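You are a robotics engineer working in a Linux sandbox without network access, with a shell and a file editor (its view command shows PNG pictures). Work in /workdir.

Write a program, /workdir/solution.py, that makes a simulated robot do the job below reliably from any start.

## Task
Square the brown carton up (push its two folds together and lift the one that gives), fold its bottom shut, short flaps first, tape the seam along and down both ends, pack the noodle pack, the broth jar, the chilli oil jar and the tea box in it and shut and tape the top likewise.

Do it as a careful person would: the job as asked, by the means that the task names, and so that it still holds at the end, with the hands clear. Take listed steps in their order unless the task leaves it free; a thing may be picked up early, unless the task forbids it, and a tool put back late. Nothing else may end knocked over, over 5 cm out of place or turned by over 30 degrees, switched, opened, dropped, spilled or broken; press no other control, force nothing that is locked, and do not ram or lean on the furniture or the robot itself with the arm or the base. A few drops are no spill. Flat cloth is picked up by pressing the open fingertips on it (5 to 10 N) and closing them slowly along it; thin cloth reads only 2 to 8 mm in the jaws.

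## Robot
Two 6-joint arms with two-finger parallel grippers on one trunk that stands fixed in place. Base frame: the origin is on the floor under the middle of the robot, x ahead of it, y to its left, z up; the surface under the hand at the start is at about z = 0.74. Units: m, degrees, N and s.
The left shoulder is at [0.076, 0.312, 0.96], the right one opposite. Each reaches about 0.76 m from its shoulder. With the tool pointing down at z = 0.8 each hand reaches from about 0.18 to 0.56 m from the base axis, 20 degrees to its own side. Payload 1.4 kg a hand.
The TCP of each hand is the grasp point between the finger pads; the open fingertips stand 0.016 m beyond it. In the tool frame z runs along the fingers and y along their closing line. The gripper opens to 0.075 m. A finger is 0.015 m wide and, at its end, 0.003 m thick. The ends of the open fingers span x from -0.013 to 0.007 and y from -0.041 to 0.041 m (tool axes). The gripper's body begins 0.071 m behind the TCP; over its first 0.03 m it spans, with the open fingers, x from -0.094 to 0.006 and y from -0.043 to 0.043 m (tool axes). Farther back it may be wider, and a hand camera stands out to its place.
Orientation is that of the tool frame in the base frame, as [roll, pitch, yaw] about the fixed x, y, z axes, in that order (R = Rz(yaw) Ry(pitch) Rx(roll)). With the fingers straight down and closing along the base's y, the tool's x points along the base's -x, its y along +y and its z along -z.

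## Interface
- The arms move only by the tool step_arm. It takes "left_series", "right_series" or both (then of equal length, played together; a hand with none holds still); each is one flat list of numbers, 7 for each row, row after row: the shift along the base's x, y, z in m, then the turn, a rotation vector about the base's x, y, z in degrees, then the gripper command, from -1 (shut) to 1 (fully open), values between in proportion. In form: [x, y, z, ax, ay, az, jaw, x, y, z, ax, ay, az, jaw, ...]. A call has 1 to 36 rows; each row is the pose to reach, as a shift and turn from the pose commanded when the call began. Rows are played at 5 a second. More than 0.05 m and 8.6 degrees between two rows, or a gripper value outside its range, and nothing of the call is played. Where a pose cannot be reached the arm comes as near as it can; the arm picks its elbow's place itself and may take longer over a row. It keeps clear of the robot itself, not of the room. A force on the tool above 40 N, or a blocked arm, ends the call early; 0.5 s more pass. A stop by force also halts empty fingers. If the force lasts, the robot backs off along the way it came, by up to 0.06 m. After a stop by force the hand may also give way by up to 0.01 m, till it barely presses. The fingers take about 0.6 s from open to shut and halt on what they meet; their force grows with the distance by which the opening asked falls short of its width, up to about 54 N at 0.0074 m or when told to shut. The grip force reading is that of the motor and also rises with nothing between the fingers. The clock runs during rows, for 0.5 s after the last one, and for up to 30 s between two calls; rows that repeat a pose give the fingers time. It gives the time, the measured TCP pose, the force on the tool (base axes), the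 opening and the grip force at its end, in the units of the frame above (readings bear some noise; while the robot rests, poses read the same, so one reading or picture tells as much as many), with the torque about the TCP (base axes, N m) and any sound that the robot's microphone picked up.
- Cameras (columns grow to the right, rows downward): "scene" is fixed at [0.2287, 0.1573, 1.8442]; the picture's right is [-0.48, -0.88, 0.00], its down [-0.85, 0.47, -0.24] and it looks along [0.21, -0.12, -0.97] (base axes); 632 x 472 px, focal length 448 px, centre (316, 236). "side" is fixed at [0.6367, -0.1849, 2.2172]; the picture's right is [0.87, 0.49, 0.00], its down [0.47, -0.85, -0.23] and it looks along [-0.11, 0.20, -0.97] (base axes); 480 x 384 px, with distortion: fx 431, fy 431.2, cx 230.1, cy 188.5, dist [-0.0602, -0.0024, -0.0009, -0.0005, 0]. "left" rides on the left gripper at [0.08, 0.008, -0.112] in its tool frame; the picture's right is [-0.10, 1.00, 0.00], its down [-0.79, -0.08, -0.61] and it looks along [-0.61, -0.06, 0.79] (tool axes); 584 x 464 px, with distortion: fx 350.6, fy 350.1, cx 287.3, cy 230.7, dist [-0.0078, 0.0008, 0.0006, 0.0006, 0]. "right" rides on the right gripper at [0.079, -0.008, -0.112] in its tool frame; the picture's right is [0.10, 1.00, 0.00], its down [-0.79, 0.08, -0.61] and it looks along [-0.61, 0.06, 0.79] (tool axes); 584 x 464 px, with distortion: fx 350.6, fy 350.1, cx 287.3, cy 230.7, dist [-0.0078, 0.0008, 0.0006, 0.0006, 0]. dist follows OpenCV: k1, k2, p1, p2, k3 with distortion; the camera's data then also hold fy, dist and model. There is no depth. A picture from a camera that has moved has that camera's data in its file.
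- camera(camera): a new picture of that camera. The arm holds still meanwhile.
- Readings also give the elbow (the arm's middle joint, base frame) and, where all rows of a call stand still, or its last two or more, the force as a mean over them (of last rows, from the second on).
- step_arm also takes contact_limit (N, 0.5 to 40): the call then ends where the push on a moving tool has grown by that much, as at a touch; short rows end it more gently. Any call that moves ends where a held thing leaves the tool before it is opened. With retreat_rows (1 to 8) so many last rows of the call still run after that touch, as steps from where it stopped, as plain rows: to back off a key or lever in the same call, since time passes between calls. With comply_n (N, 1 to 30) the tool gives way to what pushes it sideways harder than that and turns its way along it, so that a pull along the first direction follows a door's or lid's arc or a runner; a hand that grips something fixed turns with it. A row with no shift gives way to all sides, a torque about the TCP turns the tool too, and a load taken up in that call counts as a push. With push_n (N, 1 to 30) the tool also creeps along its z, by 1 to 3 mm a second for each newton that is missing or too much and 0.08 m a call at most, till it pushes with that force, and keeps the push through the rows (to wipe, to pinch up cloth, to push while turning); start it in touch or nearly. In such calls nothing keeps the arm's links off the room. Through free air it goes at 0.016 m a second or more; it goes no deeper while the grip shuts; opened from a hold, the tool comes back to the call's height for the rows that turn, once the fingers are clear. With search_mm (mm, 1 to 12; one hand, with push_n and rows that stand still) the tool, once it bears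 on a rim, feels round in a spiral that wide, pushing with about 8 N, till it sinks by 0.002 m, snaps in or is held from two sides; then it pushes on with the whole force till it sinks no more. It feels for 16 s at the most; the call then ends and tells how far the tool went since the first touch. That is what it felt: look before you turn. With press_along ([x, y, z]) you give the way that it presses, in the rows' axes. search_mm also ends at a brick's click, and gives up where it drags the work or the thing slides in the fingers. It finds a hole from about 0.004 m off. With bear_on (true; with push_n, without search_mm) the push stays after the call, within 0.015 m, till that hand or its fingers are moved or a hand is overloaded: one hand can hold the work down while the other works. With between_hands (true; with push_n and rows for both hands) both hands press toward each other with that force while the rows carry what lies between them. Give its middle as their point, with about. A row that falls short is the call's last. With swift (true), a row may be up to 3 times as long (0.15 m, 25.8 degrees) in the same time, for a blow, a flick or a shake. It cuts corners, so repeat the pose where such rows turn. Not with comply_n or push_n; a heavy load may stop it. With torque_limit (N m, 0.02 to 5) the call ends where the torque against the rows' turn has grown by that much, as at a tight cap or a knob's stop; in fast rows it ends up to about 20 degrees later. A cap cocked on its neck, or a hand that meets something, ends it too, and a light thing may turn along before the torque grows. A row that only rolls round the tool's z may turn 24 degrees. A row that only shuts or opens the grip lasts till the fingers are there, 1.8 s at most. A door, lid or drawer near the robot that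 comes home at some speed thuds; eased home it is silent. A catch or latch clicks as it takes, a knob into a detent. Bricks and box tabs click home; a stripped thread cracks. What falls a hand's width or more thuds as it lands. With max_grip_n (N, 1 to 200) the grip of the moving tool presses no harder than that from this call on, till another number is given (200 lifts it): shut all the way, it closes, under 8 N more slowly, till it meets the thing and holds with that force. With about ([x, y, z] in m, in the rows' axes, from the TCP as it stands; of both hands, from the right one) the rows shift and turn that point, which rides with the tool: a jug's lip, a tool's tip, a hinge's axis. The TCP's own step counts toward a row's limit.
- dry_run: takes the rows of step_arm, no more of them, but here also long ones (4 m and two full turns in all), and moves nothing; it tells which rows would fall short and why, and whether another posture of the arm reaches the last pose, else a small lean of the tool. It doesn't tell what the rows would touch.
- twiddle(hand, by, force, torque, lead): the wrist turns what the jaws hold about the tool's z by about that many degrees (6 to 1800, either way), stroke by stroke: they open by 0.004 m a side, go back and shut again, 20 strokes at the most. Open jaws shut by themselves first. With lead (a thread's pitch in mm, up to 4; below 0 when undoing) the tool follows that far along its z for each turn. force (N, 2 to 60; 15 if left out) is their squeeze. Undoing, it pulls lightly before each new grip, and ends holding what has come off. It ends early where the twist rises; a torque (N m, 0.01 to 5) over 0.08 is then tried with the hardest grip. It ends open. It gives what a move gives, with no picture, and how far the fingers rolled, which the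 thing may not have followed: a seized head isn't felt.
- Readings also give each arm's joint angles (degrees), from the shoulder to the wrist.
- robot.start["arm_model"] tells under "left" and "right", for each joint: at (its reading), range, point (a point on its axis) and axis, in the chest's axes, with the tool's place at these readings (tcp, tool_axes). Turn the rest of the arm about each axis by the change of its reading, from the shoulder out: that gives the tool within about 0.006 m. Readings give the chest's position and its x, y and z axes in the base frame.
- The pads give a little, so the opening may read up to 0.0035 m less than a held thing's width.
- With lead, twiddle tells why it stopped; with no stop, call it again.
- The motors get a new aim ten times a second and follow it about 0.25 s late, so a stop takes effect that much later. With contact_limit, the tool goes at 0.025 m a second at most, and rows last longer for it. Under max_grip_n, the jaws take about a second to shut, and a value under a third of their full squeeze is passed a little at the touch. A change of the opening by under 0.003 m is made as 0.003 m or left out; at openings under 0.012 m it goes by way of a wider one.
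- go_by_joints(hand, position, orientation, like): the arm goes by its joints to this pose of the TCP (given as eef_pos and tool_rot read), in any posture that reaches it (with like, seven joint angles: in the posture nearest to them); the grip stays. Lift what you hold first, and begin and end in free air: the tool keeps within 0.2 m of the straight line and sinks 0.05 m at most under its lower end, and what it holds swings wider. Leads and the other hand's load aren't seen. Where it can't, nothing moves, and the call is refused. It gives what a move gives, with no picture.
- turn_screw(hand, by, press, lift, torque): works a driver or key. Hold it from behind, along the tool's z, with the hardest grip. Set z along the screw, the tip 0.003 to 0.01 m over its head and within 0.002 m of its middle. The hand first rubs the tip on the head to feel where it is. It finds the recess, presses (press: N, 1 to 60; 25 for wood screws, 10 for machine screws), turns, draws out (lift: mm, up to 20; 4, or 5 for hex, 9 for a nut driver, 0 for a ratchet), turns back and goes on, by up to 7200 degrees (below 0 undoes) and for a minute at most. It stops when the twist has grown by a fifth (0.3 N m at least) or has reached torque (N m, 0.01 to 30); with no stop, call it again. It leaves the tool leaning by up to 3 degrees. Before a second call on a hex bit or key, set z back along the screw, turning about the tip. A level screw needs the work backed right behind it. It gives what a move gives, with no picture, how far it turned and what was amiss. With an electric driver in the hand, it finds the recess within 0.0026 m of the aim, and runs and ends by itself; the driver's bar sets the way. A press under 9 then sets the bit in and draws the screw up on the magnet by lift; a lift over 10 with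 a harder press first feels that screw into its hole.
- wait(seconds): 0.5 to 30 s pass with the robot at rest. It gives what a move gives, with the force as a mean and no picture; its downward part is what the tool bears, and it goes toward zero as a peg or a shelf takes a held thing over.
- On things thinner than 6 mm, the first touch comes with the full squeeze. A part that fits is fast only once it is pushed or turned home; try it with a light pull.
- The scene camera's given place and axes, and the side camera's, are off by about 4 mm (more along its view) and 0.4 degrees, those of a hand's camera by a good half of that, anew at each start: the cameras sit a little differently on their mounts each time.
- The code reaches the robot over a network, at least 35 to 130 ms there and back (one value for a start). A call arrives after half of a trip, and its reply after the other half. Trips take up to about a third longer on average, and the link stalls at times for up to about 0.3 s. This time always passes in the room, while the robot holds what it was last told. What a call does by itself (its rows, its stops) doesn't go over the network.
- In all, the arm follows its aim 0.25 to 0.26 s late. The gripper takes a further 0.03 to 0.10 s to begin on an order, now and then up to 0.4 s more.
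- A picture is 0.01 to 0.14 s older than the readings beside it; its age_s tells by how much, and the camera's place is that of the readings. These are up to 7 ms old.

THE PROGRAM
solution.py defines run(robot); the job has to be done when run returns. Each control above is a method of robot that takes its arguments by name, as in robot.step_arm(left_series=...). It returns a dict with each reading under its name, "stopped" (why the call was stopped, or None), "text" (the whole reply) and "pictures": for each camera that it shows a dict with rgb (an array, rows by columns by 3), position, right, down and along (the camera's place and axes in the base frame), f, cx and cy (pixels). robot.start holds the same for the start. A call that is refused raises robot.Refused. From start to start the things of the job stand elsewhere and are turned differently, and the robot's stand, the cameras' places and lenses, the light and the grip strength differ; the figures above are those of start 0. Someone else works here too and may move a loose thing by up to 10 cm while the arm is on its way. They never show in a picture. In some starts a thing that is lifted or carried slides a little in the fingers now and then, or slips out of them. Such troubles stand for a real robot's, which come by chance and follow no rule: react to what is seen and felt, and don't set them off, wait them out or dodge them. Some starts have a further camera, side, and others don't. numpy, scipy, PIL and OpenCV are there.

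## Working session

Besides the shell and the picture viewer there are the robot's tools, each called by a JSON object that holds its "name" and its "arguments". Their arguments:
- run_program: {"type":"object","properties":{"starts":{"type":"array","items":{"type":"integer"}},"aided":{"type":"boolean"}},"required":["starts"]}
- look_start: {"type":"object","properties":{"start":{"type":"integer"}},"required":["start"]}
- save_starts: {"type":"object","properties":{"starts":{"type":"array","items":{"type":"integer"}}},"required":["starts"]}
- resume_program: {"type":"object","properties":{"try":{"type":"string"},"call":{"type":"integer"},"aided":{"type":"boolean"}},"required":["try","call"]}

Start 0 reads:
clock: 0.0
left_eef_pos: [0.2517, 0.4725, 1.0058]
left_tool_rot: [179.6, -0.1, -179.4]
left_contact_force: [0.6, -0.2, -0.2]
left_ft_torque: [0.01, -0.03, 0.04]
left_width: 0.075
left_grasp_force: 0.1
left_joint angles: [-36.1, 4.4, 0.0, 94.2, 81.2, 90.3, -35.5]
left_elbow: [0.0931, 0.324, 1.2229]
right_eef_pos: [0.2724, -0.4505, 0.9611]
right_tool_rot: [180.0, -0.7, 179.5]
right_contact_force: [0.6, -0.5, 0.4]
right_ft_torque: [-0.04, 0.04, -0.02]
right_width: 0.075
right_grasp_force: 0.0
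right_joint angles: [-30.3, 6.3, 0.0, 102.3, 72.0, 90.4, -29.8]
right_elbow: [0.1018, -0.325, 1.222]
chest position: [-0.0001, 0.0001, 0.9601]
chest axes: [[1.0, -0.0004, 0.0], [0.0004, 1.0, 0.0], [0.0, 0.0, 1.0]]
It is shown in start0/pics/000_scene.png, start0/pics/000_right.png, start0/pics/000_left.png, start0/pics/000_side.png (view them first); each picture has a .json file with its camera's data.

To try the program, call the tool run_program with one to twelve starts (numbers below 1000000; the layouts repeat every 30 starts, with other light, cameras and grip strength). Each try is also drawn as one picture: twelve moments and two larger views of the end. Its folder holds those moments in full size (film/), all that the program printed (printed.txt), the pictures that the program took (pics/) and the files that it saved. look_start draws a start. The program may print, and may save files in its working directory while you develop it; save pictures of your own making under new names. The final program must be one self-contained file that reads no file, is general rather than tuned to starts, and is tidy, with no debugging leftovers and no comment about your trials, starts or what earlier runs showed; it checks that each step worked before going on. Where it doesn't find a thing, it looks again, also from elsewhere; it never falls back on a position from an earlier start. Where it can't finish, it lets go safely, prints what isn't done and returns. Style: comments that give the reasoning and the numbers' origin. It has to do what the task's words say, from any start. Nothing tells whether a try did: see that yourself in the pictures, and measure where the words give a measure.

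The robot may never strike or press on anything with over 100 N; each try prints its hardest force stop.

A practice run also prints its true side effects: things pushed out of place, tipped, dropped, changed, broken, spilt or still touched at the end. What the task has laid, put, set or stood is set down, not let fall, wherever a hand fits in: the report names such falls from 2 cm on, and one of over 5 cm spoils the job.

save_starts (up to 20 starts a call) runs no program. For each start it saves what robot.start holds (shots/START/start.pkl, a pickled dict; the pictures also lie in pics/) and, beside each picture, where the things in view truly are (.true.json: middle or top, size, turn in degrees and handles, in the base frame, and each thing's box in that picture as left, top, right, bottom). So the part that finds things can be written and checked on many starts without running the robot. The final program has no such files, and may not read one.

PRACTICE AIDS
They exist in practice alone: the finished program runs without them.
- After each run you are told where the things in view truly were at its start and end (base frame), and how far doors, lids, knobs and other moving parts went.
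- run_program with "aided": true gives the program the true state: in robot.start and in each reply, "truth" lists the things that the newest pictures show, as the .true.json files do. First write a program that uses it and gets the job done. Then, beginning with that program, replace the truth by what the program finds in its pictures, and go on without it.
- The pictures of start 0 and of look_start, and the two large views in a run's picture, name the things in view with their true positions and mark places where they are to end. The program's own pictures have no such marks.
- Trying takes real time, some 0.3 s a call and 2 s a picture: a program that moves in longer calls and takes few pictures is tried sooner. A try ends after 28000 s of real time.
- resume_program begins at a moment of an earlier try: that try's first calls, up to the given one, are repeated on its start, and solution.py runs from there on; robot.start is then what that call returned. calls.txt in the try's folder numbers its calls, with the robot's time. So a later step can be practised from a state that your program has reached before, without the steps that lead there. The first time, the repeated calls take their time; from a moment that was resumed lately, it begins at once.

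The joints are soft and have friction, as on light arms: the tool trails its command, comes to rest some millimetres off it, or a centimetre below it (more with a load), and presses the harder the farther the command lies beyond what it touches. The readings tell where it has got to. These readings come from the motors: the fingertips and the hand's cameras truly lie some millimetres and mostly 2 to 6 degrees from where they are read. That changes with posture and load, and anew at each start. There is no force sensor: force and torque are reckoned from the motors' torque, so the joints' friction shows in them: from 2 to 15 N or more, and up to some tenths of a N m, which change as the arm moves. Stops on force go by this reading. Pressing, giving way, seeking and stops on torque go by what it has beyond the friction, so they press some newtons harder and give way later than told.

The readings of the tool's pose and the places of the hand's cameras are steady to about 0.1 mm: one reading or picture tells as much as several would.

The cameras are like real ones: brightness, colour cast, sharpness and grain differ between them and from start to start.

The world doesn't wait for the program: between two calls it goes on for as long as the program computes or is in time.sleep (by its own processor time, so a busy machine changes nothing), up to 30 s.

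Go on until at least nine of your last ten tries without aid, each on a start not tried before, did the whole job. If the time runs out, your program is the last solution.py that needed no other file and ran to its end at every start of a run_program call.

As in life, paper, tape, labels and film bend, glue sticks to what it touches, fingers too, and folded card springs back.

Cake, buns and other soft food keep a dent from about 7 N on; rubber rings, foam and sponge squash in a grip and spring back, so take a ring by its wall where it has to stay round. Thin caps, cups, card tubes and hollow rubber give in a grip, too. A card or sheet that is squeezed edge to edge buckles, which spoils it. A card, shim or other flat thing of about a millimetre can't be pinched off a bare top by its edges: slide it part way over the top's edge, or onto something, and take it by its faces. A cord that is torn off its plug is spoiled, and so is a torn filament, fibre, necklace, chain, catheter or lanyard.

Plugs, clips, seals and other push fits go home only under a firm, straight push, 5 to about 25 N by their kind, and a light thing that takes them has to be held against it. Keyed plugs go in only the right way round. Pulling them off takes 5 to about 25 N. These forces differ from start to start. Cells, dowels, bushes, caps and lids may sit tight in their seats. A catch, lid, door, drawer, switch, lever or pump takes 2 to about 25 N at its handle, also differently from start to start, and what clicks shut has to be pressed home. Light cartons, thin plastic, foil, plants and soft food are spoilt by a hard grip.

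```bash
cd /workdir; ls -laR . | head -60; nproc; free -g; python3 -c "import numpy, scipy, cv2, PIL; print(numpy.__version__, scipy.__version__, cv2.__version__)"
```

```text
.:
total 16
drwxr-xr-x  4 agent agent 4096 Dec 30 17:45 .
drwxr-xr-x 22 root  root  4096 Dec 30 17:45 ..
drwxr-xr-x  2 agent agent 4096 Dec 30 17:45 pics
drwxr-xr-x  3 agent agent 4096 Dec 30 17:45 start0

./pics:
total 8
drwxr-xr-x 2 agent agent 4096 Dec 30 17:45 .
drwxr-xr-x 4 agent agent 4096 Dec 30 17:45 ..

./start0:
total 12
drwxr-xr-x 3 agent agent 4096 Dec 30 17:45 .
drwxr-xr-x 4 agent agent 4096 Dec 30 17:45 ..
drwxr-xr-x 2 agent agent 4096 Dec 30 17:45 pics

./start0/pics:
total 1360
drwxr-xr-x 2 agent agent   4096 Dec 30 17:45 .
drwxr-xr-x 3 agent agent   4096 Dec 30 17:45 ..
-rw-r--r-- 1 agent agent    276 Jan  1  1970 000_left.json
-rw-r--r-- 1 agent agent 338054 Jan  1  1970 000_left.png
-rw-r--r-- 1 agent agent    276 Jan  1  1970 000_right.json
-rw-r--r-- 1 agent agent 291837 Jan  1  1970 000_right.png
-rw-r--r-- 1 agent agent    199 Jan  1  1970 000_scene.json
-rw-r--r-- 1 agent agent 478072 Jan  1  1970 000_scene.png
-rw-r--r-- 1 agent agent    278 Jan  1  1970 000_side.json
-rw-r--r-- 1 agent agent 252261 Jan  1  1970 000_side.png
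2
               total        used        free      shared  buff/cache   available
Mem:               3           0           3           0           0           3
Swap:              0           0           0
2.3.5 1.16.1 4.12.0
```

View /workdir/start0/pics/000_scene.png

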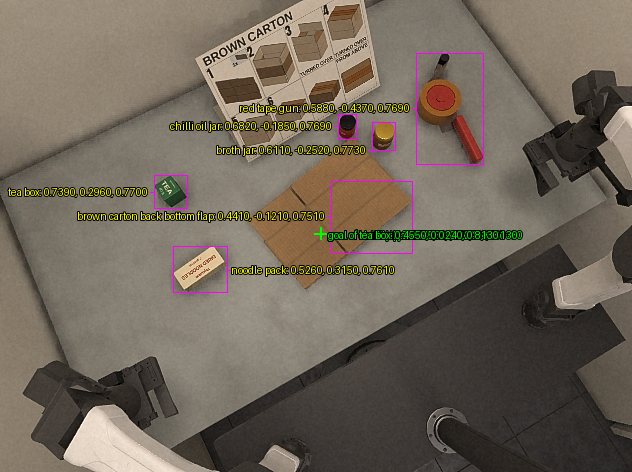

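View /workdir/start0/pics/000_side.png

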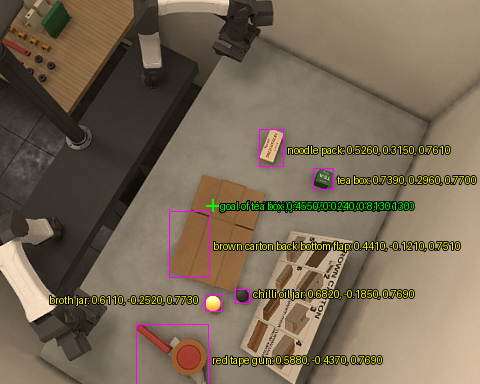

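View /workdir/start0/pics/000_left.png

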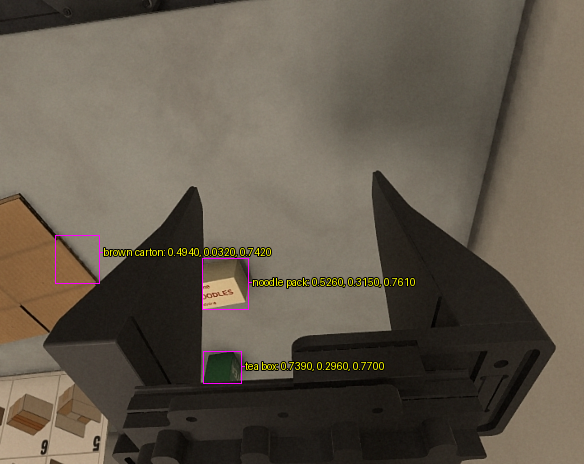

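View /workdir/start0/pics/000_right.png

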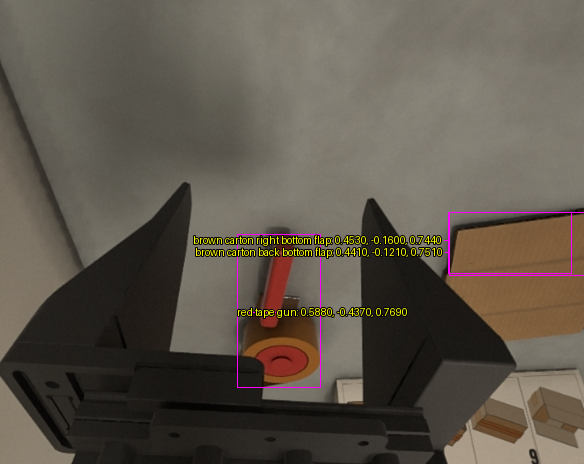

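{"name": "save_starts", "arguments": {"starts": [0,1,2,3,4,5,6,7,8,9,10,11,12,13,14,15,16,17,18,19]}}

```text
shots/0: start.pkl, pics/000_scene.true.json, pics/000_right.true.json, pics/000_left.true.json, pics/000_side.true.json
shots/1: start.pkl, pics/000_scene.true.json, pics/000_right.true.json, pics/000_left.true.json, pics/000_side.true.json
shots/2: start.pkl, pics/000_scene.true.json, pics/000_right.true.json, pics/000_left.true.json, pics/000_side.true.json
shots/3: start.pkl, pics/000_scene.true.json, pics/000_right.true.json, pics/000_left.true.json
shots/4: start.pkl, pics/000_scene.true.json, pics/000_right.true.json, pics/000_left.true.json, pics/000_side.true.json
shots/5: start.pkl, pics/000_scene.true.json, pics/000_right.true.json, pics/000_left.true.json, pics/000_side.true.json
shots/6: start.pkl, pics/000_scene.true.json, pics/000_right.true.json, pics/000_left.true.json, pics/000_side.true.json
shots/7: start.pkl, pics/000_scene.true.json, pics/000_right.true.json, pics/000_left.true.json, pics/000_side.true.json
shots/8: start.pkl, pics/000_scene.true.json, pics/000_right.true.json, pics/000_left.true.json, pics/000_side.true.json
shots/9: start.pkl, pics/000_scene.true.json, pics/000_right.true.json, pics/000_left.true.json, pics/000_side.true.json
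shots/10: start.pkl, pics/000_scene.true.json, pics/000_right.true.json, pics/000_left.true.json, pics/000_side.true.json
shots/11: start.pkl, pics/000_scene.true.json, pics/000_right.true.json, pics/000_left.true.json, pics/000_side.true.json
shots/12: start.pkl, pics/000_scene.true.json, pics/000_right.true.json, pics/000_left.true.json, pics/000_side.true.json
shots/13: start.pkl, pics/000_scene.true.json, pics/000_right.true.json, pics/000_left.true.json, pics/000_side.true.json
shots/14: start.pkl, pics/000_scene.true.json, pics/000_right.true.json, pics/000_left.true.json, pics/000_side.true.json
shots/15: start.pkl, pics/000_scene.true.json, pics/000_right.true.json, pics/000_left.true.json, pics/000_side.true.json
shots/16: start.pkl, pics/000_scene.true.json, pics/000_right.true.json, pics/000_left.true.json, pics/000_side.true.json
shots/17: start.pkl, pics/000_scene.true.json, pics/000_right.true.json, pics/000_left.true.json, pics/000_side.true.json
shots/18: start.pkl, pics/000_scene.true.json, pics/000_right.true.json, pics/000_left.true.json, pics/000_side.true.json
shots/19: start.pkl, pics/000_scene.true.json, pics/000_right.true.json, pics/000_left.true.json, pics/000_side.true.json
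```

```bash
cd /workdir; cat start0/pics/*.json; ls -R shots | head -40
```

```text
{"position": [0.1724, 0.4792, 1.1174], "right": [0.086, 0.9962, 0.0061], "down": [0.7881, -0.0718, 0.6114], "along": [0.6096, -0.0478, -0.7913], "f": 350.6, "cx": 287.3, "cy": 230.7, "fy": 350.1, "dist": [-0.0078, 0.0008, 0.0006, 0.0006, 0], "model": "radial", "age_s": 0.038}{"position": [0.1947, -0.4575, 1.0765], "right": [-0.0893, 0.996, 0.0012], "down": [0.7951, 0.0706, 0.6023], "along": [0.5998, 0.0548, -0.7983], "f": 350.6, "cx": 287.3, "cy": 230.7, "fy": 350.1, "dist": [-0.0078, 0.0008, 0.0006, 0.0006, 0], "model": "radial", "age_s": 0.019}{"position": [0.2287, 0.1573, 1.8442], "right": [-0.4815, -0.8764, 0.0], "down": [-0.8503, 0.4672, -0.2424], "along": [0.2125, -0.1167, -0.9702], "f": 448.1, "cx": 316.0, "cy": 236.0, "age_s": 0.039}{"position": [0.6367, -0.1849, 2.2172], "right": [0.8735, 0.4868, 0.0], "down": [0.4741, -0.8509, -0.2264], "along": [-0.1102, 0.1978, -0.974], "f": 431.0, "cx": 230.1, "cy": 188.5, "fy": 431.2, "dist": [-0.0602, -0.0024, -0.0009, -0.0005, 0], "model": "radial", "age_s": 0.033}shots:
0
1
10
11
12
13
14
15
16
17
18
19
2
3
4
5
6
7
8
9

shots/0:
pics
start.pkl

shots/0/pics:
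000_left.json
000_left.png
000_left.true.json
000_right.json
000_right.png
000_right.true.json
000_scene.json
000_scene.png
000_scene.true.json
000_side.json
000_side.png
000_side.true.json
```

{"name": "save_starts", "arguments": {"starts": [20,21,22,23,24,25,26,27,28,29]}}

```text
shots/20: start.pkl, pics/000_scene.true.json, pics/000_right.true.json, pics/000_left.true.json, pics/000_side.true.json
shots/21: start.pkl, pics/000_scene.true.json, pics/000_right.true.json, pics/000_left.true.json, pics/000_side.true.json
shots/22: start.pkl, pics/000_scene.true.json, pics/000_right.true.json, pics/000_left.true.json, pics/000_side.true.json
shots/23: start.pkl, pics/000_scene.true.json, pics/000_right.true.json, pics/000_left.true.json, pics/000_side.true.json
shots/24: start.pkl, pics/000_scene.true.json, pics/000_right.true.json, pics/000_left.true.json, pics/000_side.true.json
shots/25: start.pkl, pics/000_scene.true.json, pics/000_right.true.json, pics/000_left.true.json, pics/000_side.true.json
shots/26: start.pkl, pics/000_scene.true.json, pics/000_right.true.json, pics/000_left.true.json, pics/000_side.true.json
shots/27: start.pkl, pics/000_scene.true.json, pics/000_right.true.json, pics/000_left.true.json, pics/000_side.true.json
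shots/28: start.pkl, pics/000_scene.true.json, pics/000_right.true.json, pics/000_left.true.json, pics/000_side.true.json
shots/29: start.pkl, pics/000_scene.true.json, pics/000_right.true.json, pics/000_left.true.json, pics/000_side.true.json
```

```bash
cd /workdir; for c in scene side left right; do echo == $c; cat shots/0/pics/000_$c.true.json; echo; done; python3 -c "
import pickle
d=pickle.load(open('shots/0/start.pkl','rb'))
for k,v in d.items():
    if k=='pictures':
        for c,p in v.items(): print(c,{a:(b if a!='rgb' else b.shape) for a,b in p.items()})
    else: print(k,':',v)
"
```

```text
== scene
{"time_s": 0.0, "things": [{"name": "brown carton", "centre": [0.494, 0.032, 0.742], "size": [0.22, 0.091, 0.004], "yaw": -79.0, "tilt": 0, "foot_top_z": [0.74, 0.743]}, {"name": "noodle pack", "centre": [0.526, 0.315, 0.761], "size": [0.115, 0.05, 0.042], "yaw": 98.0, "tilt": 0, "foot_top_z": [0.74, 0.782], "box": [173, 246, 227, 292]}, {"name": "brown carton inside", "top": [0.455, 0.024, 0.813], "size": [0.208, 0.128], "yaw": -79.0}, {"name": "broth jar", "centre": [0.611, -0.252, 0.773], "size": [0.052, 0.052, 0.066], "yaw": -84.0, "tilt": 0, "foot_top_z": [0.74, 0.806], "box": [372, 122, 395, 150]}, {"name": "chilli oil jar", "centre": [0.682, -0.185, 0.769], "size": [0.044, 0.044, 0.058], "yaw": -12.0, "tilt": 0, "foot_top_z": [0.74, 0.798], "box": [338, 114, 356, 139]}, {"name": "tea box", "centre": [0.739, 0.296, 0.77], "size": [0.048, 0.048, 0.06], "yaw": -172.0, "tilt": 0, "foot_top_z": [0.74, 0.8], "box": [154, 175, 187, 208]}, {"name": "red tape gun", "centre": [0.588, -0.437, 0.769], "size": [0.307, 0.125, 0.058], "yaw": -8.0, "tilt": 0, "foot_top_z": [0.74, 0.798], "handles": [[0.493, -0.442, 0.769]], "box": [416, 53, 483, 164]}, {"name": "brown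 carton right bottom flap", "centre": [0.453, -0.16, 0.744], "handles": [[0.422, -0.143, 0.743]], "moves": "turns", "axis": [-0.19, 0.98, -0.03], "pivot": [0.488, -0.153, 0.744], "now": -0.0, "shut_open": [90.0, 0.0]}, {"name": "brown carton back bottom flap", "centre": [0.441, -0.121, 0.751], "handles": [[0.421, -0.161, 0.751]], "moves": "turns", "axis": [0.19, -0.98, 0.0], "pivot": [0.476, -0.114, 0.751], "now": 0.0, "shut_open": [90.0, 0.0], "box": [331, 181, 412, 253]}]}
== side
{"time_s": 0.0, "things": [{"name": "brown carton", "centre": [0.494, 0.032, 0.742], "size": [0.22, 0.091, 0.004], "yaw": -79.0, "tilt": 0, "foot_top_z": [0.74, 0.743]}, {"name": "noodle pack", "centre": [0.526, 0.315, 0.761], "size": [0.115, 0.05, 0.042], "yaw": 98.0, "tilt": 0, "foot_top_z": [0.74, 0.782], "box": [259, 129, 283, 166]}, {"name": "brown carton inside", "top": [0.455, 0.024, 0.813], "size": [0.208, 0.128], "yaw": -79.0}, {"name": "broth jar", "centre": [0.611, -0.252, 0.773], "size": [0.052, 0.052, 0.066], "yaw": -84.0, "tilt": 0, "foot_top_z": [0.74, 0.806], "box": [205, 295, 221, 311]}, {"name": "chilli oil jar", "centre": [0.682, -0.185, 0.769], "size": [0.044, 0.044, 0.058], "yaw": -12.0, "tilt": 0, "foot_top_z": [0.74, 0.798], "box": [235, 289, 249, 303]}, {"name": "tea box", "centre": [0.739, 0.296, 0.77], "size": [0.048, 0.048, 0.06], "yaw": -172.0, "tilt": 0, "foot_top_z": [0.74, 0.8], "box": [313, 168, 333, 189]}, {"name": "red tape gun", "centre": [0.588, -0.437, 0.769], "size": [0.307, 0.125, 0.058], "yaw": -8.0, "tilt": 0, "foot_top_z": [0.74, 0.798], "handles": [[0.493, -0.442, 0.769]], "box": [136, 324, 208, 396]}, {"name": "brown carton right bottom flap", "centre": [0.453, -0.16, 0.744], "handles": [[0.422, -0.143, 0.743]], "moves": "turns", "axis": [-0.19, 0.98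, -0.03], "pivot": [0.488, -0.153, 0.744], "now": -0.0, "shut_open": [90.0, 0.0]}, {"name": "brown carton back bottom flap", "centre": [0.441, -0.121, 0.751], "handles": [[0.421, -0.161, 0.751]], "moves": "turns", "axis": [0.19, -0.98, 0.0], "pivot": [0.476, -0.114, 0.751], "now": 0.0, "shut_open": [90.0, 0.0], "box": [169, 211, 209, 277]}]}
== left
{"time_s": 0.0, "things": [{"name": "brown carton", "centre": [0.494, 0.032, 0.742], "size": [0.22, 0.091, 0.004], "yaw": -79.0, "tilt": 0, "foot_top_z": [0.74, 0.743], "box": [55, 235, 99, 283]}, {"name": "noodle pack", "centre": [0.526, 0.315, 0.761], "size": [0.115, 0.05, 0.042], "yaw": 98.0, "tilt": 0, "foot_top_z": [0.74, 0.782], "box": [202, 258, 248, 309]}, {"name": "brown carton inside", "top": [0.455, 0.024, 0.813], "size": [0.208, 0.128], "yaw": -79.0}, {"name": "broth jar", "centre": [0.611, -0.252, 0.773], "size": [0.052, 0.052, 0.066], "yaw": -84.0, "tilt": 0, "foot_top_z": [0.74, 0.806]}, {"name": "chilli oil jar", "centre": [0.682, -0.185, 0.769], "size": [0.044, 0.044, 0.058], "yaw": -12.0, "tilt": 0, "foot_top_z": [0.74, 0.798]}, {"name": "tea box", "centre": [0.739, 0.296, 0.77], "size": [0.048, 0.048, 0.06], "yaw": -172.0, "tilt": 0, "foot_top_z": [0.74, 0.8], "box": [203, 351, 241, 383]}, {"name": "red tape gun", "centre": [0.588, -0.437, 0.769], "size": [0.307, 0.125, 0.058], "yaw": -8.0, "tilt": 0, "foot_top_z": [0.74, 0.798], "handles": [[0.493, -0.442, 0.769]]}, {"name": "brown carton right bottom flap", "centre": [0.453, -0.16, 0.744], "handles": [[0.422, -0.143, 0.743]], "moves": "turns", "axis": [-0.19, 0.98, -0.03], "pivot": [0.488, -0.153, 0.744], "now": -0.0, "shut_open": [90.0, 0.0]}, {"name": "brown carton back bottom flap", "centre": [0.441, -0.121, 0.751], "handles": [[0.421, -0.161, 0.751]],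 "moves": "turns", "axis": [0.19, -0.98, 0.0], "pivot": [0.476, -0.114, 0.751], "now": 0.0, "shut_open": [90.0, 0.0]}]}
== right
{"time_s": 0.0, "things": [{"name": "brown carton", "centre": [0.494, 0.032, 0.742], "size": [0.22, 0.091, 0.004], "yaw": -79.0, "tilt": 0, "foot_top_z": [0.74, 0.743]}, {"name": "noodle pack", "centre": [0.526, 0.315, 0.761], "size": [0.115, 0.05, 0.042], "yaw": 98.0, "tilt": 0, "foot_top_z": [0.74, 0.782]}, {"name": "brown carton inside", "top": [0.455, 0.024, 0.813], "size": [0.208, 0.128], "yaw": -79.0}, {"name": "broth jar", "centre": [0.611, -0.252, 0.773], "size": [0.052, 0.052, 0.066], "yaw": -84.0, "tilt": 0, "foot_top_z": [0.74, 0.806]}, {"name": "chilli oil jar", "centre": [0.682, -0.185, 0.769], "size": [0.044, 0.044, 0.058], "yaw": -12.0, "tilt": 0, "foot_top_z": [0.74, 0.798]}, {"name": "tea box", "centre": [0.739, 0.296, 0.77], "size": [0.048, 0.048, 0.06], "yaw": -172.0, "tilt": 0, "foot_top_z": [0.74, 0.8]}, {"name": "red tape gun", "centre": [0.588, -0.437, 0.769], "size": [0.307, 0.125, 0.058], "yaw": -8.0, "tilt": 0, "foot_top_z": [0.74, 0.798], "handles": [[0.493, -0.442, 0.769]], "box": [237, 234, 320, 387]}, {"name": "brown carton right bottom flap", "centre": [0.453, -0.16, 0.744], "handles": [[0.422, -0.143, 0.743]], "moves": "turns", "axis": [-0.19, 0.98, -0.03], "pivot": [0.488, -0.153, 0.744], "now": -0.0, "shut_open": [90.0, 0.0], "box": [448, 212, 571, 273]}, {"name": "brown carton back bottom flap", "centre": [0.441, -0.121, 0.751], "handles": [[0.421, -0.161, 0.751]], "moves": "turns", "axis": [0.19, -0.98, 0.0], "pivot": [0.476, -0.114, 0.751], "now": 0.0, "shut_open": [90.0, 0.0], "box": [449, 212, 588, 275]}]}
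stopped : None
text : clock: 0.0
left_eef_pos: [0.2517, 0.4725, 1.0058]
left_tool_rot: [179.6, -0.1, -179.4]
left_contact_force: [0.6, -0.2, -0.2]
left_ft_torque: [0.01, -0.03, 0.04]
left_width: 0.075
left_grasp_force: 0.1
left_joint angles: [-36.1, 4.4, 0.0, 94.2, 81.2, 90.3, -35.5]
left_elbow: [0.0931, 0.324, 1.2229]
right_eef_pos: [0.2724, -0.4505, 0.9611]
right_tool_rot: [180.0, -0.7, 179.5]
right_contact_force: [0.6, -0.5, 0.4]
right_ft_torque: [-0.04, 0.04, -0.02]
right_width: 0.075
right_grasp_force: 0.0
right_joint angles: [-30.3, 6.3, 0.0, 102.3, 72.0, 90.4, -29.8]
right_elbow: [0.1018, -0.325, 1.222]
chest position: [-0.0001, 0.0001, 0.9601]
chest axes: [[1.0, -0.0004, 0.0], [0.0004, 1.0, 0.0], [0.0, 0.0, 1.0]]
clock : 0.0
left_eef_pos : [0.2517, 0.4725, 1.0058]
left_tool_rot : [179.6, -0.1, -179.4]
left_contact_force : [0.6, -0.2, -0.2]
left_ft_torque : [0.01, -0.03, 0.04]
left_width : 0.075
left_grasp_force : 0.1
left_joint angles : [-36.1, 4.4, 0.0, 94.2, 81.2, 90.3, -35.5]
left_elbow : [0.0931, 0.324, 1.2229]
right_eef_pos : [0.2724, -0.4505, 0.9611]
right_tool_rot : [180.0, -0.7, 179.5]
right_contact_force : [0.6, -0.5, 0.4]
right_ft_torque : [-0.04, 0.04, -0.02]
right_width : 0.075
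right_grasp_force : 0.0
right_joint angles : [-30.3, 6.3, 0.0, 102.3, 72.0, 90.4, -29.8]
right_elbow : [0.1018, -0.325, 1.222]
chest position : [-0.0001, 0.0001, 0.9601]
chest axes : [[1.0, -0.0004, 0.0], [0.0004, 1.0, 0.0], [0.0, 0.0, 1.0]]
scene {'position': array([0.2287, 0.1573, 1.8442]), 'right': array([-0.4815, -0.8764,  0.    ]), 'down': array([-0.8503,  0.4672, -0.2424]), 'along': array([ 0.2125, -0.1167, -0.9702]), 'f': 448.1, 'cx': 316.0, 'cy': 236.0, 'age_s': 0.039, 'rgb': (472, 632, 3)}
right {'position': array([ 0.1947, -0.4575,  1.0765]), 'right': array([-0.0893,  0.996 ,  0.0012]), 'down': array([0.7951, 0.0706, 0.6023]), 'along': array([ 0.5998,  0.0548, -0.7983]), 'f': 350.6, 'cx': 287.3, 'cy': 230.7, 'fy': 350.1, 'dist': array([-0.0078,  0.0008,  0.0006,  0.0006,  0.    ]), 'model': 'radial', 'age_s': 0.019, 'rgb': (464, 584, 3)}
left {'position': array([0.1724, 0.4792, 1.1174]), 'right': array([0.086 , 0.9962, 0.0061]), 'down': array([ 0.7881, -0.0718,  0.6114]), 'along': array([ 0.6096, -0.0478, -0.7913]), 'f': 350.6, 'cx': 287.3, 'cy': 230.7, 'fy': 350.1, 'dist': array([-0.0078,  0.0008,  0.0006,  0.0006,  0.    ]), 'model': 'radial', 'age_s': 0.038, 'rgb': (464, 584, 3)}
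side {'position': array([ 0.6367, -0.1849,  2.2172]), 'right': array([0.8735, 0.4868, 0.    ]), 'down': array([ 0.4741, -0.8509, -0.2264]), 'along': array([-0.1102,  0.1978, -0.974 ]), 'f': 431.0, 'cx': 230.1, 'cy': 188.5, 'fy': 431.2, 'dist': array([-0.0602, -0.0024, -0.0009, -0.0005,  0.    ]), 'model': 'radial', 'age_s': 0.033, 'rgb': (384, 480, 3)}
arm_model : {'left': {'at': [-36.12, 4.44, 0.0, 94.15, 81.25, 90.32, -35.53], 'range': [[-148.0, 173.0], [-88.0, 118.0], [0.0, 0.0], [2.0, 175.0], [-88.0, 88.0], [2.0, 178.0], [-118.0, 118.0]], 'point': [[0.06, 0.3, -0.0409], [0.0762, 0.3118, 0.0], [0.0762, 0.3118, 0.0], [0.0927, 0.3238, 0.2632], [0.2956, 0.4719, 0.2859], [0.3276, 0.4953, 0.2121], [0.2957, 0.4723, 0.1766]], 'axis': [[0.0, 0.0, -1.0], [-0.5895, 0.8077, 0.0], [0.0, 0.0, 0.0], [-0.5895, 0.8077, 0.0], [-0.5895, 0.8077, 0.0], [0.8077, 0.5895, 0.0029], [0.001, -0.0063, 1.0]], 'slides': [False, False, False, False, False, False, False], 'tcp': [0.2516, 0.4726, 0.0457], 'tool_axes': [[-0.9999, -0.0103, 0.001], [-0.0103, 0.9999, 0.0063], [-0.001, 0.0063, -1.0]]}, 'right': {'at': [-30.29, 6.31, 0.0, 102.35, 71.99, 90.36, -29.76], 'range': [[-148.0, 173.0], [-88.0, 118.0], [0.0, 0.0], [2.0, 175.0], [-88.0, 88.0], [2.0, 178.0], [-118.0, 118.0]], 'point': [[0.06, -0.3, -0.0409], [0.0773, -0.3101, 0.0], [0.0773, -0.3101, 0.0], [0.1023, -0.3247, 0.2624], [0.3193, -0.4515, 0.2409], [0.3527, -0.471, 0.1664], [0.3182, -0.4511, 0.1316]], 'axis': [[0.0, 0.0, 1.0], [0.5044, 0.8635, 0.0], [0.0, 0.0, 0.0], [0.5044, 0.8635, 0.0], [0.5044, 0.8635, 0.0], [-0.8634, 0.5043, 0.0112], [-0.0129, 0.0002, -0.9999]], 'slides': [False, False, False, False, False, False, False], 'tcp': [0.2725, -0.4506, 0.0011], 'tool_axes': [[-0.9999, 0.0092, 0.0129], [0.0092, 1.0, 0.0001], [-0.0129, 0.0002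, -0.9999]]}}
```

```bash
cd /workdir; mkdir -p dev/img; cat > dev/sum.py <<'E'
import json,pickle,glob,numpy as np
for s in range(30):
    d=pickle.load(open(f'shots/{s}/start.pkl','rb'))
    T={}
    for f in glob.glob(f'shots/{s}/pics/*.true.json'):
        for t in json.load(open(f))['things']: T[t['name']]=t
    print('--',s,list(d['pictures']),'chest',d['chest position'],'L',d['left_eef_pos'],'R',d['right_eef_pos'], d['pictures']['scene']['position'])
    for n,t in T.items():
        print('   ',n,{k:v for k,v in t.items() if k not in('name','box','tilt','moves','shut_open')})
E
python3 dev/sum.py > dev/sum.txt; head -90 dev/sum.txt; grep -v '^--' dev/sum.txt | sed 's/{.*//' | sort | uniq -c
```

```text
-- 0 ['scene', 'right', 'left', 'side'] chest [-0.0001, 0.0001, 0.9601] L [0.2517, 0.4725, 1.0058] R [0.2724, -0.4505, 0.9611] [0.2287 0.1573 1.8442]
    brown carton {'centre': [0.494, 0.032, 0.742], 'size': [0.22, 0.091, 0.004], 'yaw': -79.0, 'foot_top_z': [0.74, 0.743]}
    noodle pack {'centre': [0.526, 0.315, 0.761], 'size': [0.115, 0.05, 0.042], 'yaw': 98.0, 'foot_top_z': [0.74, 0.782]}
    brown carton inside {'top': [0.455, 0.024, 0.813], 'size': [0.208, 0.128], 'yaw': -79.0}
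    broth jar {'centre': [0.611, -0.252, 0.773], 'size': [0.052, 0.052, 0.066], 'yaw': -84.0, 'foot_top_z': [0.74, 0.806]}
    chilli oil jar {'centre': [0.682, -0.185, 0.769], 'size': [0.044, 0.044, 0.058], 'yaw': -12.0, 'foot_top_z': [0.74, 0.798]}
    tea box {'centre': [0.739, 0.296, 0.77], 'size': [0.048, 0.048, 0.06], 'yaw': -172.0, 'foot_top_z': [0.74, 0.8]}
    red tape gun {'centre': [0.588, -0.437, 0.769], 'size': [0.307, 0.125, 0.058], 'yaw': -8.0, 'foot_top_z': [0.74, 0.798], 'handles': [[0.493, -0.442, 0.769]]}
    brown carton right bottom flap {'centre': [0.453, -0.16, 0.744], 'handles': [[0.422, -0.143, 0.743]], 'axis': [-0.19, 0.98, -0.03], 'pivot': [0.488, -0.153, 0.744], 'now': -0.0}
    brown carton back bottom flap {'centre': [0.441, -0.121, 0.751], 'handles': [[0.421, -0.161, 0.751]], 'axis': [0.19, -0.98, 0.0], 'pivot': [0.476, -0.114, 0.751], 'now': 0.0}
-- 1 ['scene', 'right', 'left', 'side'] chest [0.0001, -0.0, 0.9598] L [0.3263, 0.2648, 0.9858] R [0.3035, -0.3864, 0.9626] [0.7934 0.5502 1.696 ]
    brown carton {'centre': [0.444, 0.194, 0.742], 'size': [0.22, 0.091, 0.004], 'yaw': 22.0, 'foot_top_z': [0.74, 0.743]}
    noodle pack {'centre': [0.727, 0.392, 0.761], 'size': [0.115, 0.05, 0.042], 'yaw': 137.0, 'foot_top_z': [0.74, 0.782]}
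    brown carton inside {'top': [0.459, 0.157, 0.813], 'size': [0.208, 0.128], 'yaw': 22.0}
    broth jar {'centre': [0.602, -0.006, 0.773], 'size': [0.052, 0.052, 0.066], 'yaw': -91.0, 'foot_top_z': [0.74, 0.806]}
    chilli oil jar {'centre': [0.483, -0.045, 0.769], 'size': [0.044, 0.044, 0.058], 'yaw': -54.0, 'foot_top_z': [0.74, 0.798]}
    tea box {'centre': [0.422, 0.391, 0.77], 'size': [0.048, 0.048, 0.06], 'yaw': 138.0, 'foot_top_z': [0.74, 0.8]}
    brown carton left top flap {'centre': [0.378, 0.25, 0.748], 'handles': [[0.367, 0.276, 0.748]], 'axis': [-0.93, -0.38, -0.03], 'pivot': [0.391, 0.217, 0.748], 'now': 0.0}
    brown carton front top flap {'centre': [0.413, 0.269, 0.742], 'handles': [[0.403, 0.294, 0.742]], 'axis': [0.93, 0.38, 0.0], 'pivot': [0.427, 0.236, 0.742], 'now': 0.0}
    brown carton left wall {'centre': [0.407, 0.179, 0.748], 'axis': [0.38, -0.93, 0.0], 'pivot': [0.472, 0.205, 0.749], 'now': 2.0}
    red tape gun {'centre': [0.438, -0.26, 0.769], 'size': [0.307, 0.125, 0.058], 'yaw': 15.0, 'foot_top_z': [0.74, 0.798], 'handles': [[0.352, -0.3, 0.769]]}
    brown carton left bottom flap {'centre': [0.436, 0.107, 0.748], 'handles': [[0.467, 0.09, 0.749]], 'axis': [0.93, 0.38, 0.03], 'pivot': [0.423, 0.14, 0.748], 'now': 0.0}
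    brown carton front bottom flap {'centre': [0.475, 0.118, 0.742], 'handles': [[0.452, 0.08, 0.742]], 'axis': [-0.93, -0.38, 0.0], 'pivot': [0.461, 0.151, 0.742], 'now': 0.0}
    brown carton back top flap {'centre': [0.543, 0.322, 0.751], 'handles': [[0.533, 0.347, 0.751]], 'axis': [-0.93, -0.38, 0.0], 'pivot': [0.556, 0.289, 0.751], 'now': 0.0}
    brown carton back wall {'centre': [0.574, 0.246, 0.751], 'axis': [0.38, -0.93, 0.0], 'pivot': [0.676, 0.288, 0.749], 'now': 178.0}
    brown carton back bottom flap {'centre': [0.604, 0.171, 0.751], 'handles': [[0.648, 0.159, 0.751]], 'axis': [0.93, 0.38, 0.0], 'pivot': [0.591, 0.204, 0.751], 'now': 0.0}
    brown carton right bottom flap {'centre': [0.64, 0.19, 0.744], 'handles': [[0.629, 0.156, 0.743]], 'axis': [-0.93, -0.38, -0.03], 'pivot': [0.627, 0.223, 0.744], 'now': -0.0}
-- 2 ['scene', 'right', 'left', 'side'] chest [0.0002, -0.0001, 0.9599] L [0.2822, 0.1785, 1.0062] R [0.3197, -0.0873, 0.9646] [-0.0065  0.5704  1.4965]
    noodle pack {'centre': [0.349, 0.302, 0.761], 'size': [0.115, 0.05, 0.042], 'yaw': -29.0, 'foot_top_z': [0.74, 0.782]}
    brown carton inside {'top': [0.525, 0.132, 0.813], 'size': [0.208, 0.128], 'yaw': -168.0}
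    broth jar {'centre': [0.391, -0.212, 0.773], 'size': [0.052, 0.052, 0.066], 'yaw': 45.0, 'foot_top_z': [0.74, 0.806]}
    chilli oil jar {'centre': [0.572, -0.156, 0.769], 'size': [0.044, 0.044, 0.058], 'yaw': 159.0, 'foot_top_z': [0.74, 0.798]}
    tea box {'centre': [0.475, 0.293, 0.77], 'size': [0.048, 0.048, 0.06], 'yaw': -59.0, 'foot_top_z': [0.74, 0.8]}
    brown carton right top flap {'centre': [0.372, -0.019, 0.744], 'handles': [[0.377, -0.046, 0.744]], 'axis': [-0.98, -0.2, 0.03], 'pivot': [0.365, 0.016, 0.744], 'now': -0.0}
    brown carton back top flap {'centre': [0.412, -0.015, 0.751], 'handles': [[0.417, -0.042, 0.751]], 'axis': [0.98, 0.2, 0.0], 'pivot': [0.405, 0.02, 0.751], 'now': 0.0}
    brown carton right wall {'centre': [0.356, 0.056, 0.744], 'axis': [-0.2, 0.98, 0.0], 'pivot': [0.425, 0.071, 0.743], 'now': 2.0}
    brown carton right bottom flap {'centre': [0.341, 0.132, 0.744], 'handles': [[0.357, 0.164, 0.743]], 'axis': [0.98, 0.2, -0.03], 'pivot': [0.348, 0.097, 0.744], 'now': -0.0}
    brown carton back bottom flap {'centre': [0.379, 0.144, 0.751], 'handles': [[0.339, 0.164, 0.751]], 'axis': [-0.98, -0.2, 0.0], 'pivot': [0.386, 0.109, 0.751], 'now': 0.0}
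    brown carton back wall {'centre': [0.396, 0.065, 0.751], 'axis': [-0.2, 0.98, 0.0], 'pivot': [0.288, 0.042, 0.749], 'now': 178.0}
    brown carton front top flap {'centre': [0.549, 0.013, 0.742], 'handles': [[0.554, -0.014, 0.742]], 'axis': [-0.98, -0.2, 0.0], 'pivot': [0.542, 0.048, 0.742], 'now': 0.0}
    brown carton front bottom flap {'centre': [0.516, 0.173, 0.742], 'handles': [[0.546, 0.206, 0.742]], 'axis': [0.98, 0.2, 0.0], 'pivot': [0.523, 0.138, 0.742], 'now': 0.0}
    brown carton left top flap {'centre': [0.588, 0.025, 0.748], 'handles': [[0.593, -0.002, 0.748]], 'axis': [0.98, 0.2, -0.03], 'pivot': [0.58, 0.06, 0.748], 'now': 0.0}
    brown carton left bottom flap {'centre': [0.556, 0.177, 0.748], 'handles': [[0.529, 0.199, 0.749]], 'axis': [-0.98, -0.2, 0.03], 'pivot': [0.563, 0.142, 0.748], 'now': 0.0}
    brown carton left wall {'centre': [0.572, 0.101, 0.748], 'axis': [-0.2, 0.98, 0.0], 'pivot': [0.503, 0.087, 0.749], 'now': 2.0}
-- 3 ['scene', 'right', 'left'] chest [-0.0001, -0.0001, 0.96] L [0.2429, 0.4856, 0.9601] R [0.3116, -0.1144, 0.9934] [0.308  0.1437 1.8059]
    brown carton {'centre': [0.527, 0.05, 0.742], 'size': [0.22, 0.091, 0.004], 'yaw': -95.0, 'foot_top_z': [0.74, 0.743]}
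    noodle pack {'centre': [0.467, 0.253, 0.761], 'size': [0.115, 0.05, 0.042], 'yaw': -17.0, 'foot_top_z': [0.74, 0.782]}
    brown carton inside {'top': [0.488, 0.054, 0.813], 'size': [0.208, 0.128], 'yaw': -95.0}
    broth jar {'centre': [0.461, -0.228, 0.773], 'size': [0.052, 0.052, 0.066], 'yaw': 58.0, 'foot_top_z': [0.74, 0.806]}
    chilli oil jar {'centre': [0.689, -0.001, 0.769], 'size': [0.044, 0.044, 0.058], 'yaw': 162.0, 'foot_top_z': [0.74, 0.798]}
    tea box {'centre': [0.668, 0.295, 0.77], 'size': [0.048, 0.048, 0.06], 'yaw': -159.0, 'foot_top_z': [0.74, 0.8]}
    brown carton back bottom flap {'centre': [0.435, -0.083, 0.751], 'handles': [[0.405, -0.116, 0.751]], 'axis': [-0.08, -1.0, 0.0], 'pivot': [0.47, -0.085, 0.751], 'now': 0.0}
    brown carton back wall {'centre': [0.516, -0.089, 0.751], 'axis': [-1.0, 0.08, 0.0], 'pivot': [0.507, -0.199, 0.749], 'now': 178.0}
    brown carton front bottom flap {'centre': [0.446, 0.057, 0.742], 'handles': [[0.422, 0.095, 0.742]], 'axis': [0.08, 1.0, 0.0], 'pivot': [0.482, 0.054, 0.742], 'now': 0.0}
    brown carton left bottom flap {'centre': [0.453, 0.097, 0.748], 'handles': [[0.424, 0.077, 0.749]], 'axis': [-0.08, -1.0, 0.03], 'pivot': [0.489, 0.094, 0.748], 'now': 0.0}
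    brown carton back top flap {'centre': [0.597, -0.095, 0.751], 'handles': [[0.624, -0.098, 0.751]], 'axis': [0.08, 1.0, 0.0], 'pivot': [0.561, -0.093, 0.751], 'now': 0.0}
    brown carton left wall {'centre': [0.53, 0.09, 0.748], 'axis': [-1.0, 0.08, 0.0], 'pivot': [0.525, 0.021, 0.749], 'now': 2.0}
    brown carton front top flap {'centre': [0.608, 0.044, 0.742], 'handles': [[0.635, 0.042, 0.742]], 'axis': [-0.08, -1.0, 0.0], 'pivot': [0.573, 0.047, 0.742], 'now': 0.0}
    brown carton left top flap {'centre': [0.607, 0.084, 0.748], 'handles': [[0.635, 0.082, 0.748]], 'axis': [0.08, 1.0, -0.03], 'pivot': [0.572, 0.087, 0.748], 'now': 0.0}
-- 4 ['scene', 'right', 'left', 'side'] chest [-0.0001, -0.0001, 0.96] L [0.297, 0.152, 1.0039] R [0.2827, -0.4266, 0.9812] [ 0.102  -0.4607  1.6396]
    brown carton {'centre': [0.502, 0.085, 0.742], 'size': [0.22, 0.091, 0.004], 'yaw': -97.0, 'foot_top_z': [0.74, 0.743]}
    noodle pack {'centre': [0.478, 0.441, 0.761], 'size': [0.115, 0.05, 0.042], 'yaw': 172.0, 'foot_top_z': [0.74, 0.782]}
    brown carton inside {'top': [0.463, 0.091, 0.813], 'size': [0.208, 0.128], 'yaw': -97.0}
    broth jar {'centre': [0.468, -0.203, 0.773], 'size': [0.052, 0.052, 0.066], 'yaw': -142.0, 'foot_top_z': [0.74, 0.806]}
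    chilli oil jar {'centre': [0.624, -0.189, 0.769], 'size': [0.044, 0.044, 0.058], 'yaw': -163.0, 'foot_top_z': [0.74, 0.798]}
    tea box {'centre': [0.655, 0.252, 0.77], 'size': [0.048, 0.048, 0.06], 'yaw': -87.0, 'foot_top_z': [0.74, 0.8]}
    brown carton left bottom flap {'centre': [0.43, 0.135, 0.748], 'handles': [[0.4, 0.117, 0.749]], 'axis': [-0.13, -0.99, 0.03], 'pivot': [0.466, 0.131, 0.748], 'now': 0.0}
    brown carton front bottom flap {'centre': [0.421, 0.096, 0.742], 'handles': [[0.399, 0.135, 0.742]], 'axis': [0.13, 0.99, 0.0], 'pivot': [0.457, 0.091, 0.742], 'now': 0.0}
    brown carton left wall {'centre': [0.507, 0.125, 0.748], 'axis': [-0.99, 0.13, 0.0], 'pivot': [0.498, 0.056, 0.749], 'now': 2.0}
    brown carton back bottom flap {'centre': [0.403, -0.043, 0.751], 'handles': [[0.372, -0.075, 0.751]], 'axis': [-0.13, -0.99, 0.0], 'pivot': [0.439, -0.047, 0.751], 'now': 0.0}
    red tape gun {'centre': [0.526, -0.368, 0.769], 'size': [0.307, 0.125, 0.058], 'yaw': -14.0, 'foot_top_z': [0.74, 0.798], 'handles': [[0.431, -0.363, 0.769]]}
    brown carton right bottom flap {'centre': [0.402, -0.083, 0.744], 'handles': [[0.378, -0.057, 0.743]], 'axis': [0.13, 0.99, -0.03], 'pivot': [0.437, -0.088, 0.744], 'now': -0.0}
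    brown carton back wall {'centre': [0.484, -0.053, 0.751], 'axis': [-0.99, 0.13, 0.0], 'pivot': [0.47, -0.162, 0.749], 'now': 178.0}
    brown carton left top flap {'centre': [0.584, 0.115, 0.748], 'handles': [[0.611, 0.112, 0.748]], 'axis': [0.13, 0.99, -0.03], 'pivot': [0.548, 0.12, 0.748], 'now': 0.0}
    brown carton front top flap {'centre': [0.583, 0.075, 0.742], 'handles': [[0.61, 0.071, 0.742]], 'axis': [-0.13, -0.99, 0.0], 'pivot': [0.547, 0.08, 0.742], 'now': 0.0}
    brown carton right wall {'centre': [0.479, -0.093, 0.744], 'axis': [-0.99, 0.13, 0.0], 'pivot': [0.488, -0.024, 0.743], 'now': 2.0}
-- 5 ['scene', 'right', 'left', 'side'] chest [-0.0001, -0.0, 0.96] L [0.3501, 0.3295, 0.9628] R [0.2978, -0.4031, 0.9946] [0.74   0.6067 1.6468]
    brown carton {'centre': [0.54, 0.168, 0.742], 'size': [0.22, 0.091, 0.004], 'yaw': -99.0, 'foot_top_z': [0.74, 0.743]}
    noodle pack {'centre': [0.491, 0.386, 0.761], 'size': [0.115, 0.05, 0.042], 'yaw': 1.0, 'foot_top_z': [0.74, 0.782]}
    brown carton inside {'top': [0.501, 0.174, 0.813], 'size': [0.208, 0.128], 'yaw': -99.0}
    broth jar {'centre': [0.595, -0.118, 0.773], 'size': [0.052, 0.052, 0.066], 'yaw': -20.0, 'foot_top_z': [0.74, 0.806]}
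    chilli oil jar {'centre': [0.684, -0.182, 0.769], 'size': [0.044, 0.044, 0.058], 'yaw': 87.0, 'foot_top_z': [0.74, 0.798]}
    tea box {'centre': [0.641, 0.407, 0.77], 'size': [0.048, 0.048, 0.06], 'yaw': -4.0, 'foot_top_z': [0.74, 0.8]}
    brown carton left bottom flap {'centre': [0.47, 0.22, 0.748], 'handles': [[0.439, 0.202, 0.749]], 'axis': [-0.15, -0.99, 0.03], 'pivot': [0.505, 0.214, 0.748], 'now': 0.0}
    brown carton front bottom flap {'centre': [0.46, 0.181, 0.742], 'handles': [[0.438, 0.22, 0.742]], 'axis': [0.15, 0.99, 0.0], 'pivot': [0.495, 0.175, 0.742], 'now': 0.0}
    brown carton left wall {'centre': [0.546, 0.208, 0.748], 'axis': [-0.99, 0.15, 0.0], 'pivot': [0.536, 0.139, 0.749], 'now': 2.0}
    brown carton back bottom flap {'centre': [0.438, 0.043, 0.751], 'handles': [[0.406, 0.012, 0.751]], 'axis': [-0.15, -0.99, 0.0], 'pivot': [0.474, 0.037, 0.751], 'now': 0.0}
    brown carton left top flap {'centre': [0.623, 0.196, 0.748], 'handles': [[0.65, 0.192, 0.748]], 'axis': [0.15, 0.99, -0.03], 'pivot': [0.588, 0.202, 0.748], 'now': 0.0}
    brown carton front top flap {'centre': [0.62, 0.156, 0.742], 'handles': [[0.647, 0.152, 0.742]], 'axis': [-0.15, -0.99, 0.0], 'pivot': [0.585, 0.161, 0.742], 'now': 0.0}
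    brown carton right bottom flap {'centre': [0.436, 0.002, 0.744], 'handles': [[0.412, 0.029, 0.743]], 'axis': [0.15, 0.99, -0.03], 'pivot': [0.471, -0.003, 0.744], 'now': -0.0}
     30     broth jar 
     19     brown carton 
     28     brown carton back bottom flap 
     21     brown carton back top flap 
     26     brown carton back wall 
     24     brown carton front bottom flap 
     24     brown carton front top flap 
     30     brown carton inside 
     24     brown carton left bottom flap 
     23     brown carton left top flap 
     24     brown carton left wall 
     15     brown carton right bottom flap 
      6     brown carton right top flap 
     12     brown carton right wall 
      1     carton leaflet 
     30     chilli oil jar 
     30     noodle pack 
     18     red tape gun 
     30     tea box 
```

```bash
cd /workdir; cat > dev/mont.py <<'E'
import pickle,numpy as np,cv2,sys
ims=[]
for s in range(int(sys.argv[1]),int(sys.argv[2])):
    d=pickle.load(open(f'shots/{s}/start.pkl','rb'))
    im=d['pictures']['scene']['rgb'][:,:,::-1].copy()
    print(s,im.shape,d['pictures']['scene']['f'])
    im=cv2.resize(im,(632,472))
    cv2.putText(im,str(s),(10,30),0,1,(0,255,0),2)
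    ims.append(im)
rows=[np.hstack(ims[i:i+3]) for i in range(0,len(ims),3)]
cv2.imwrite('dev/img/mont.png',np.vstack(rows))
E
python3 dev/mont.py 0 9
```

```text
0 (472, 632, 3) 448.1
1 (472, 632, 3) 456.3
2 (472, 632, 3) 545.0
3 (472, 632, 3) 534.1
4 (472, 632, 3) 612.7
5 (472, 632, 3) 508.7
6 (472, 632, 3) 441.2
7 (472, 632, 3) 648.4
8 (472, 632, 3) 494.6
```

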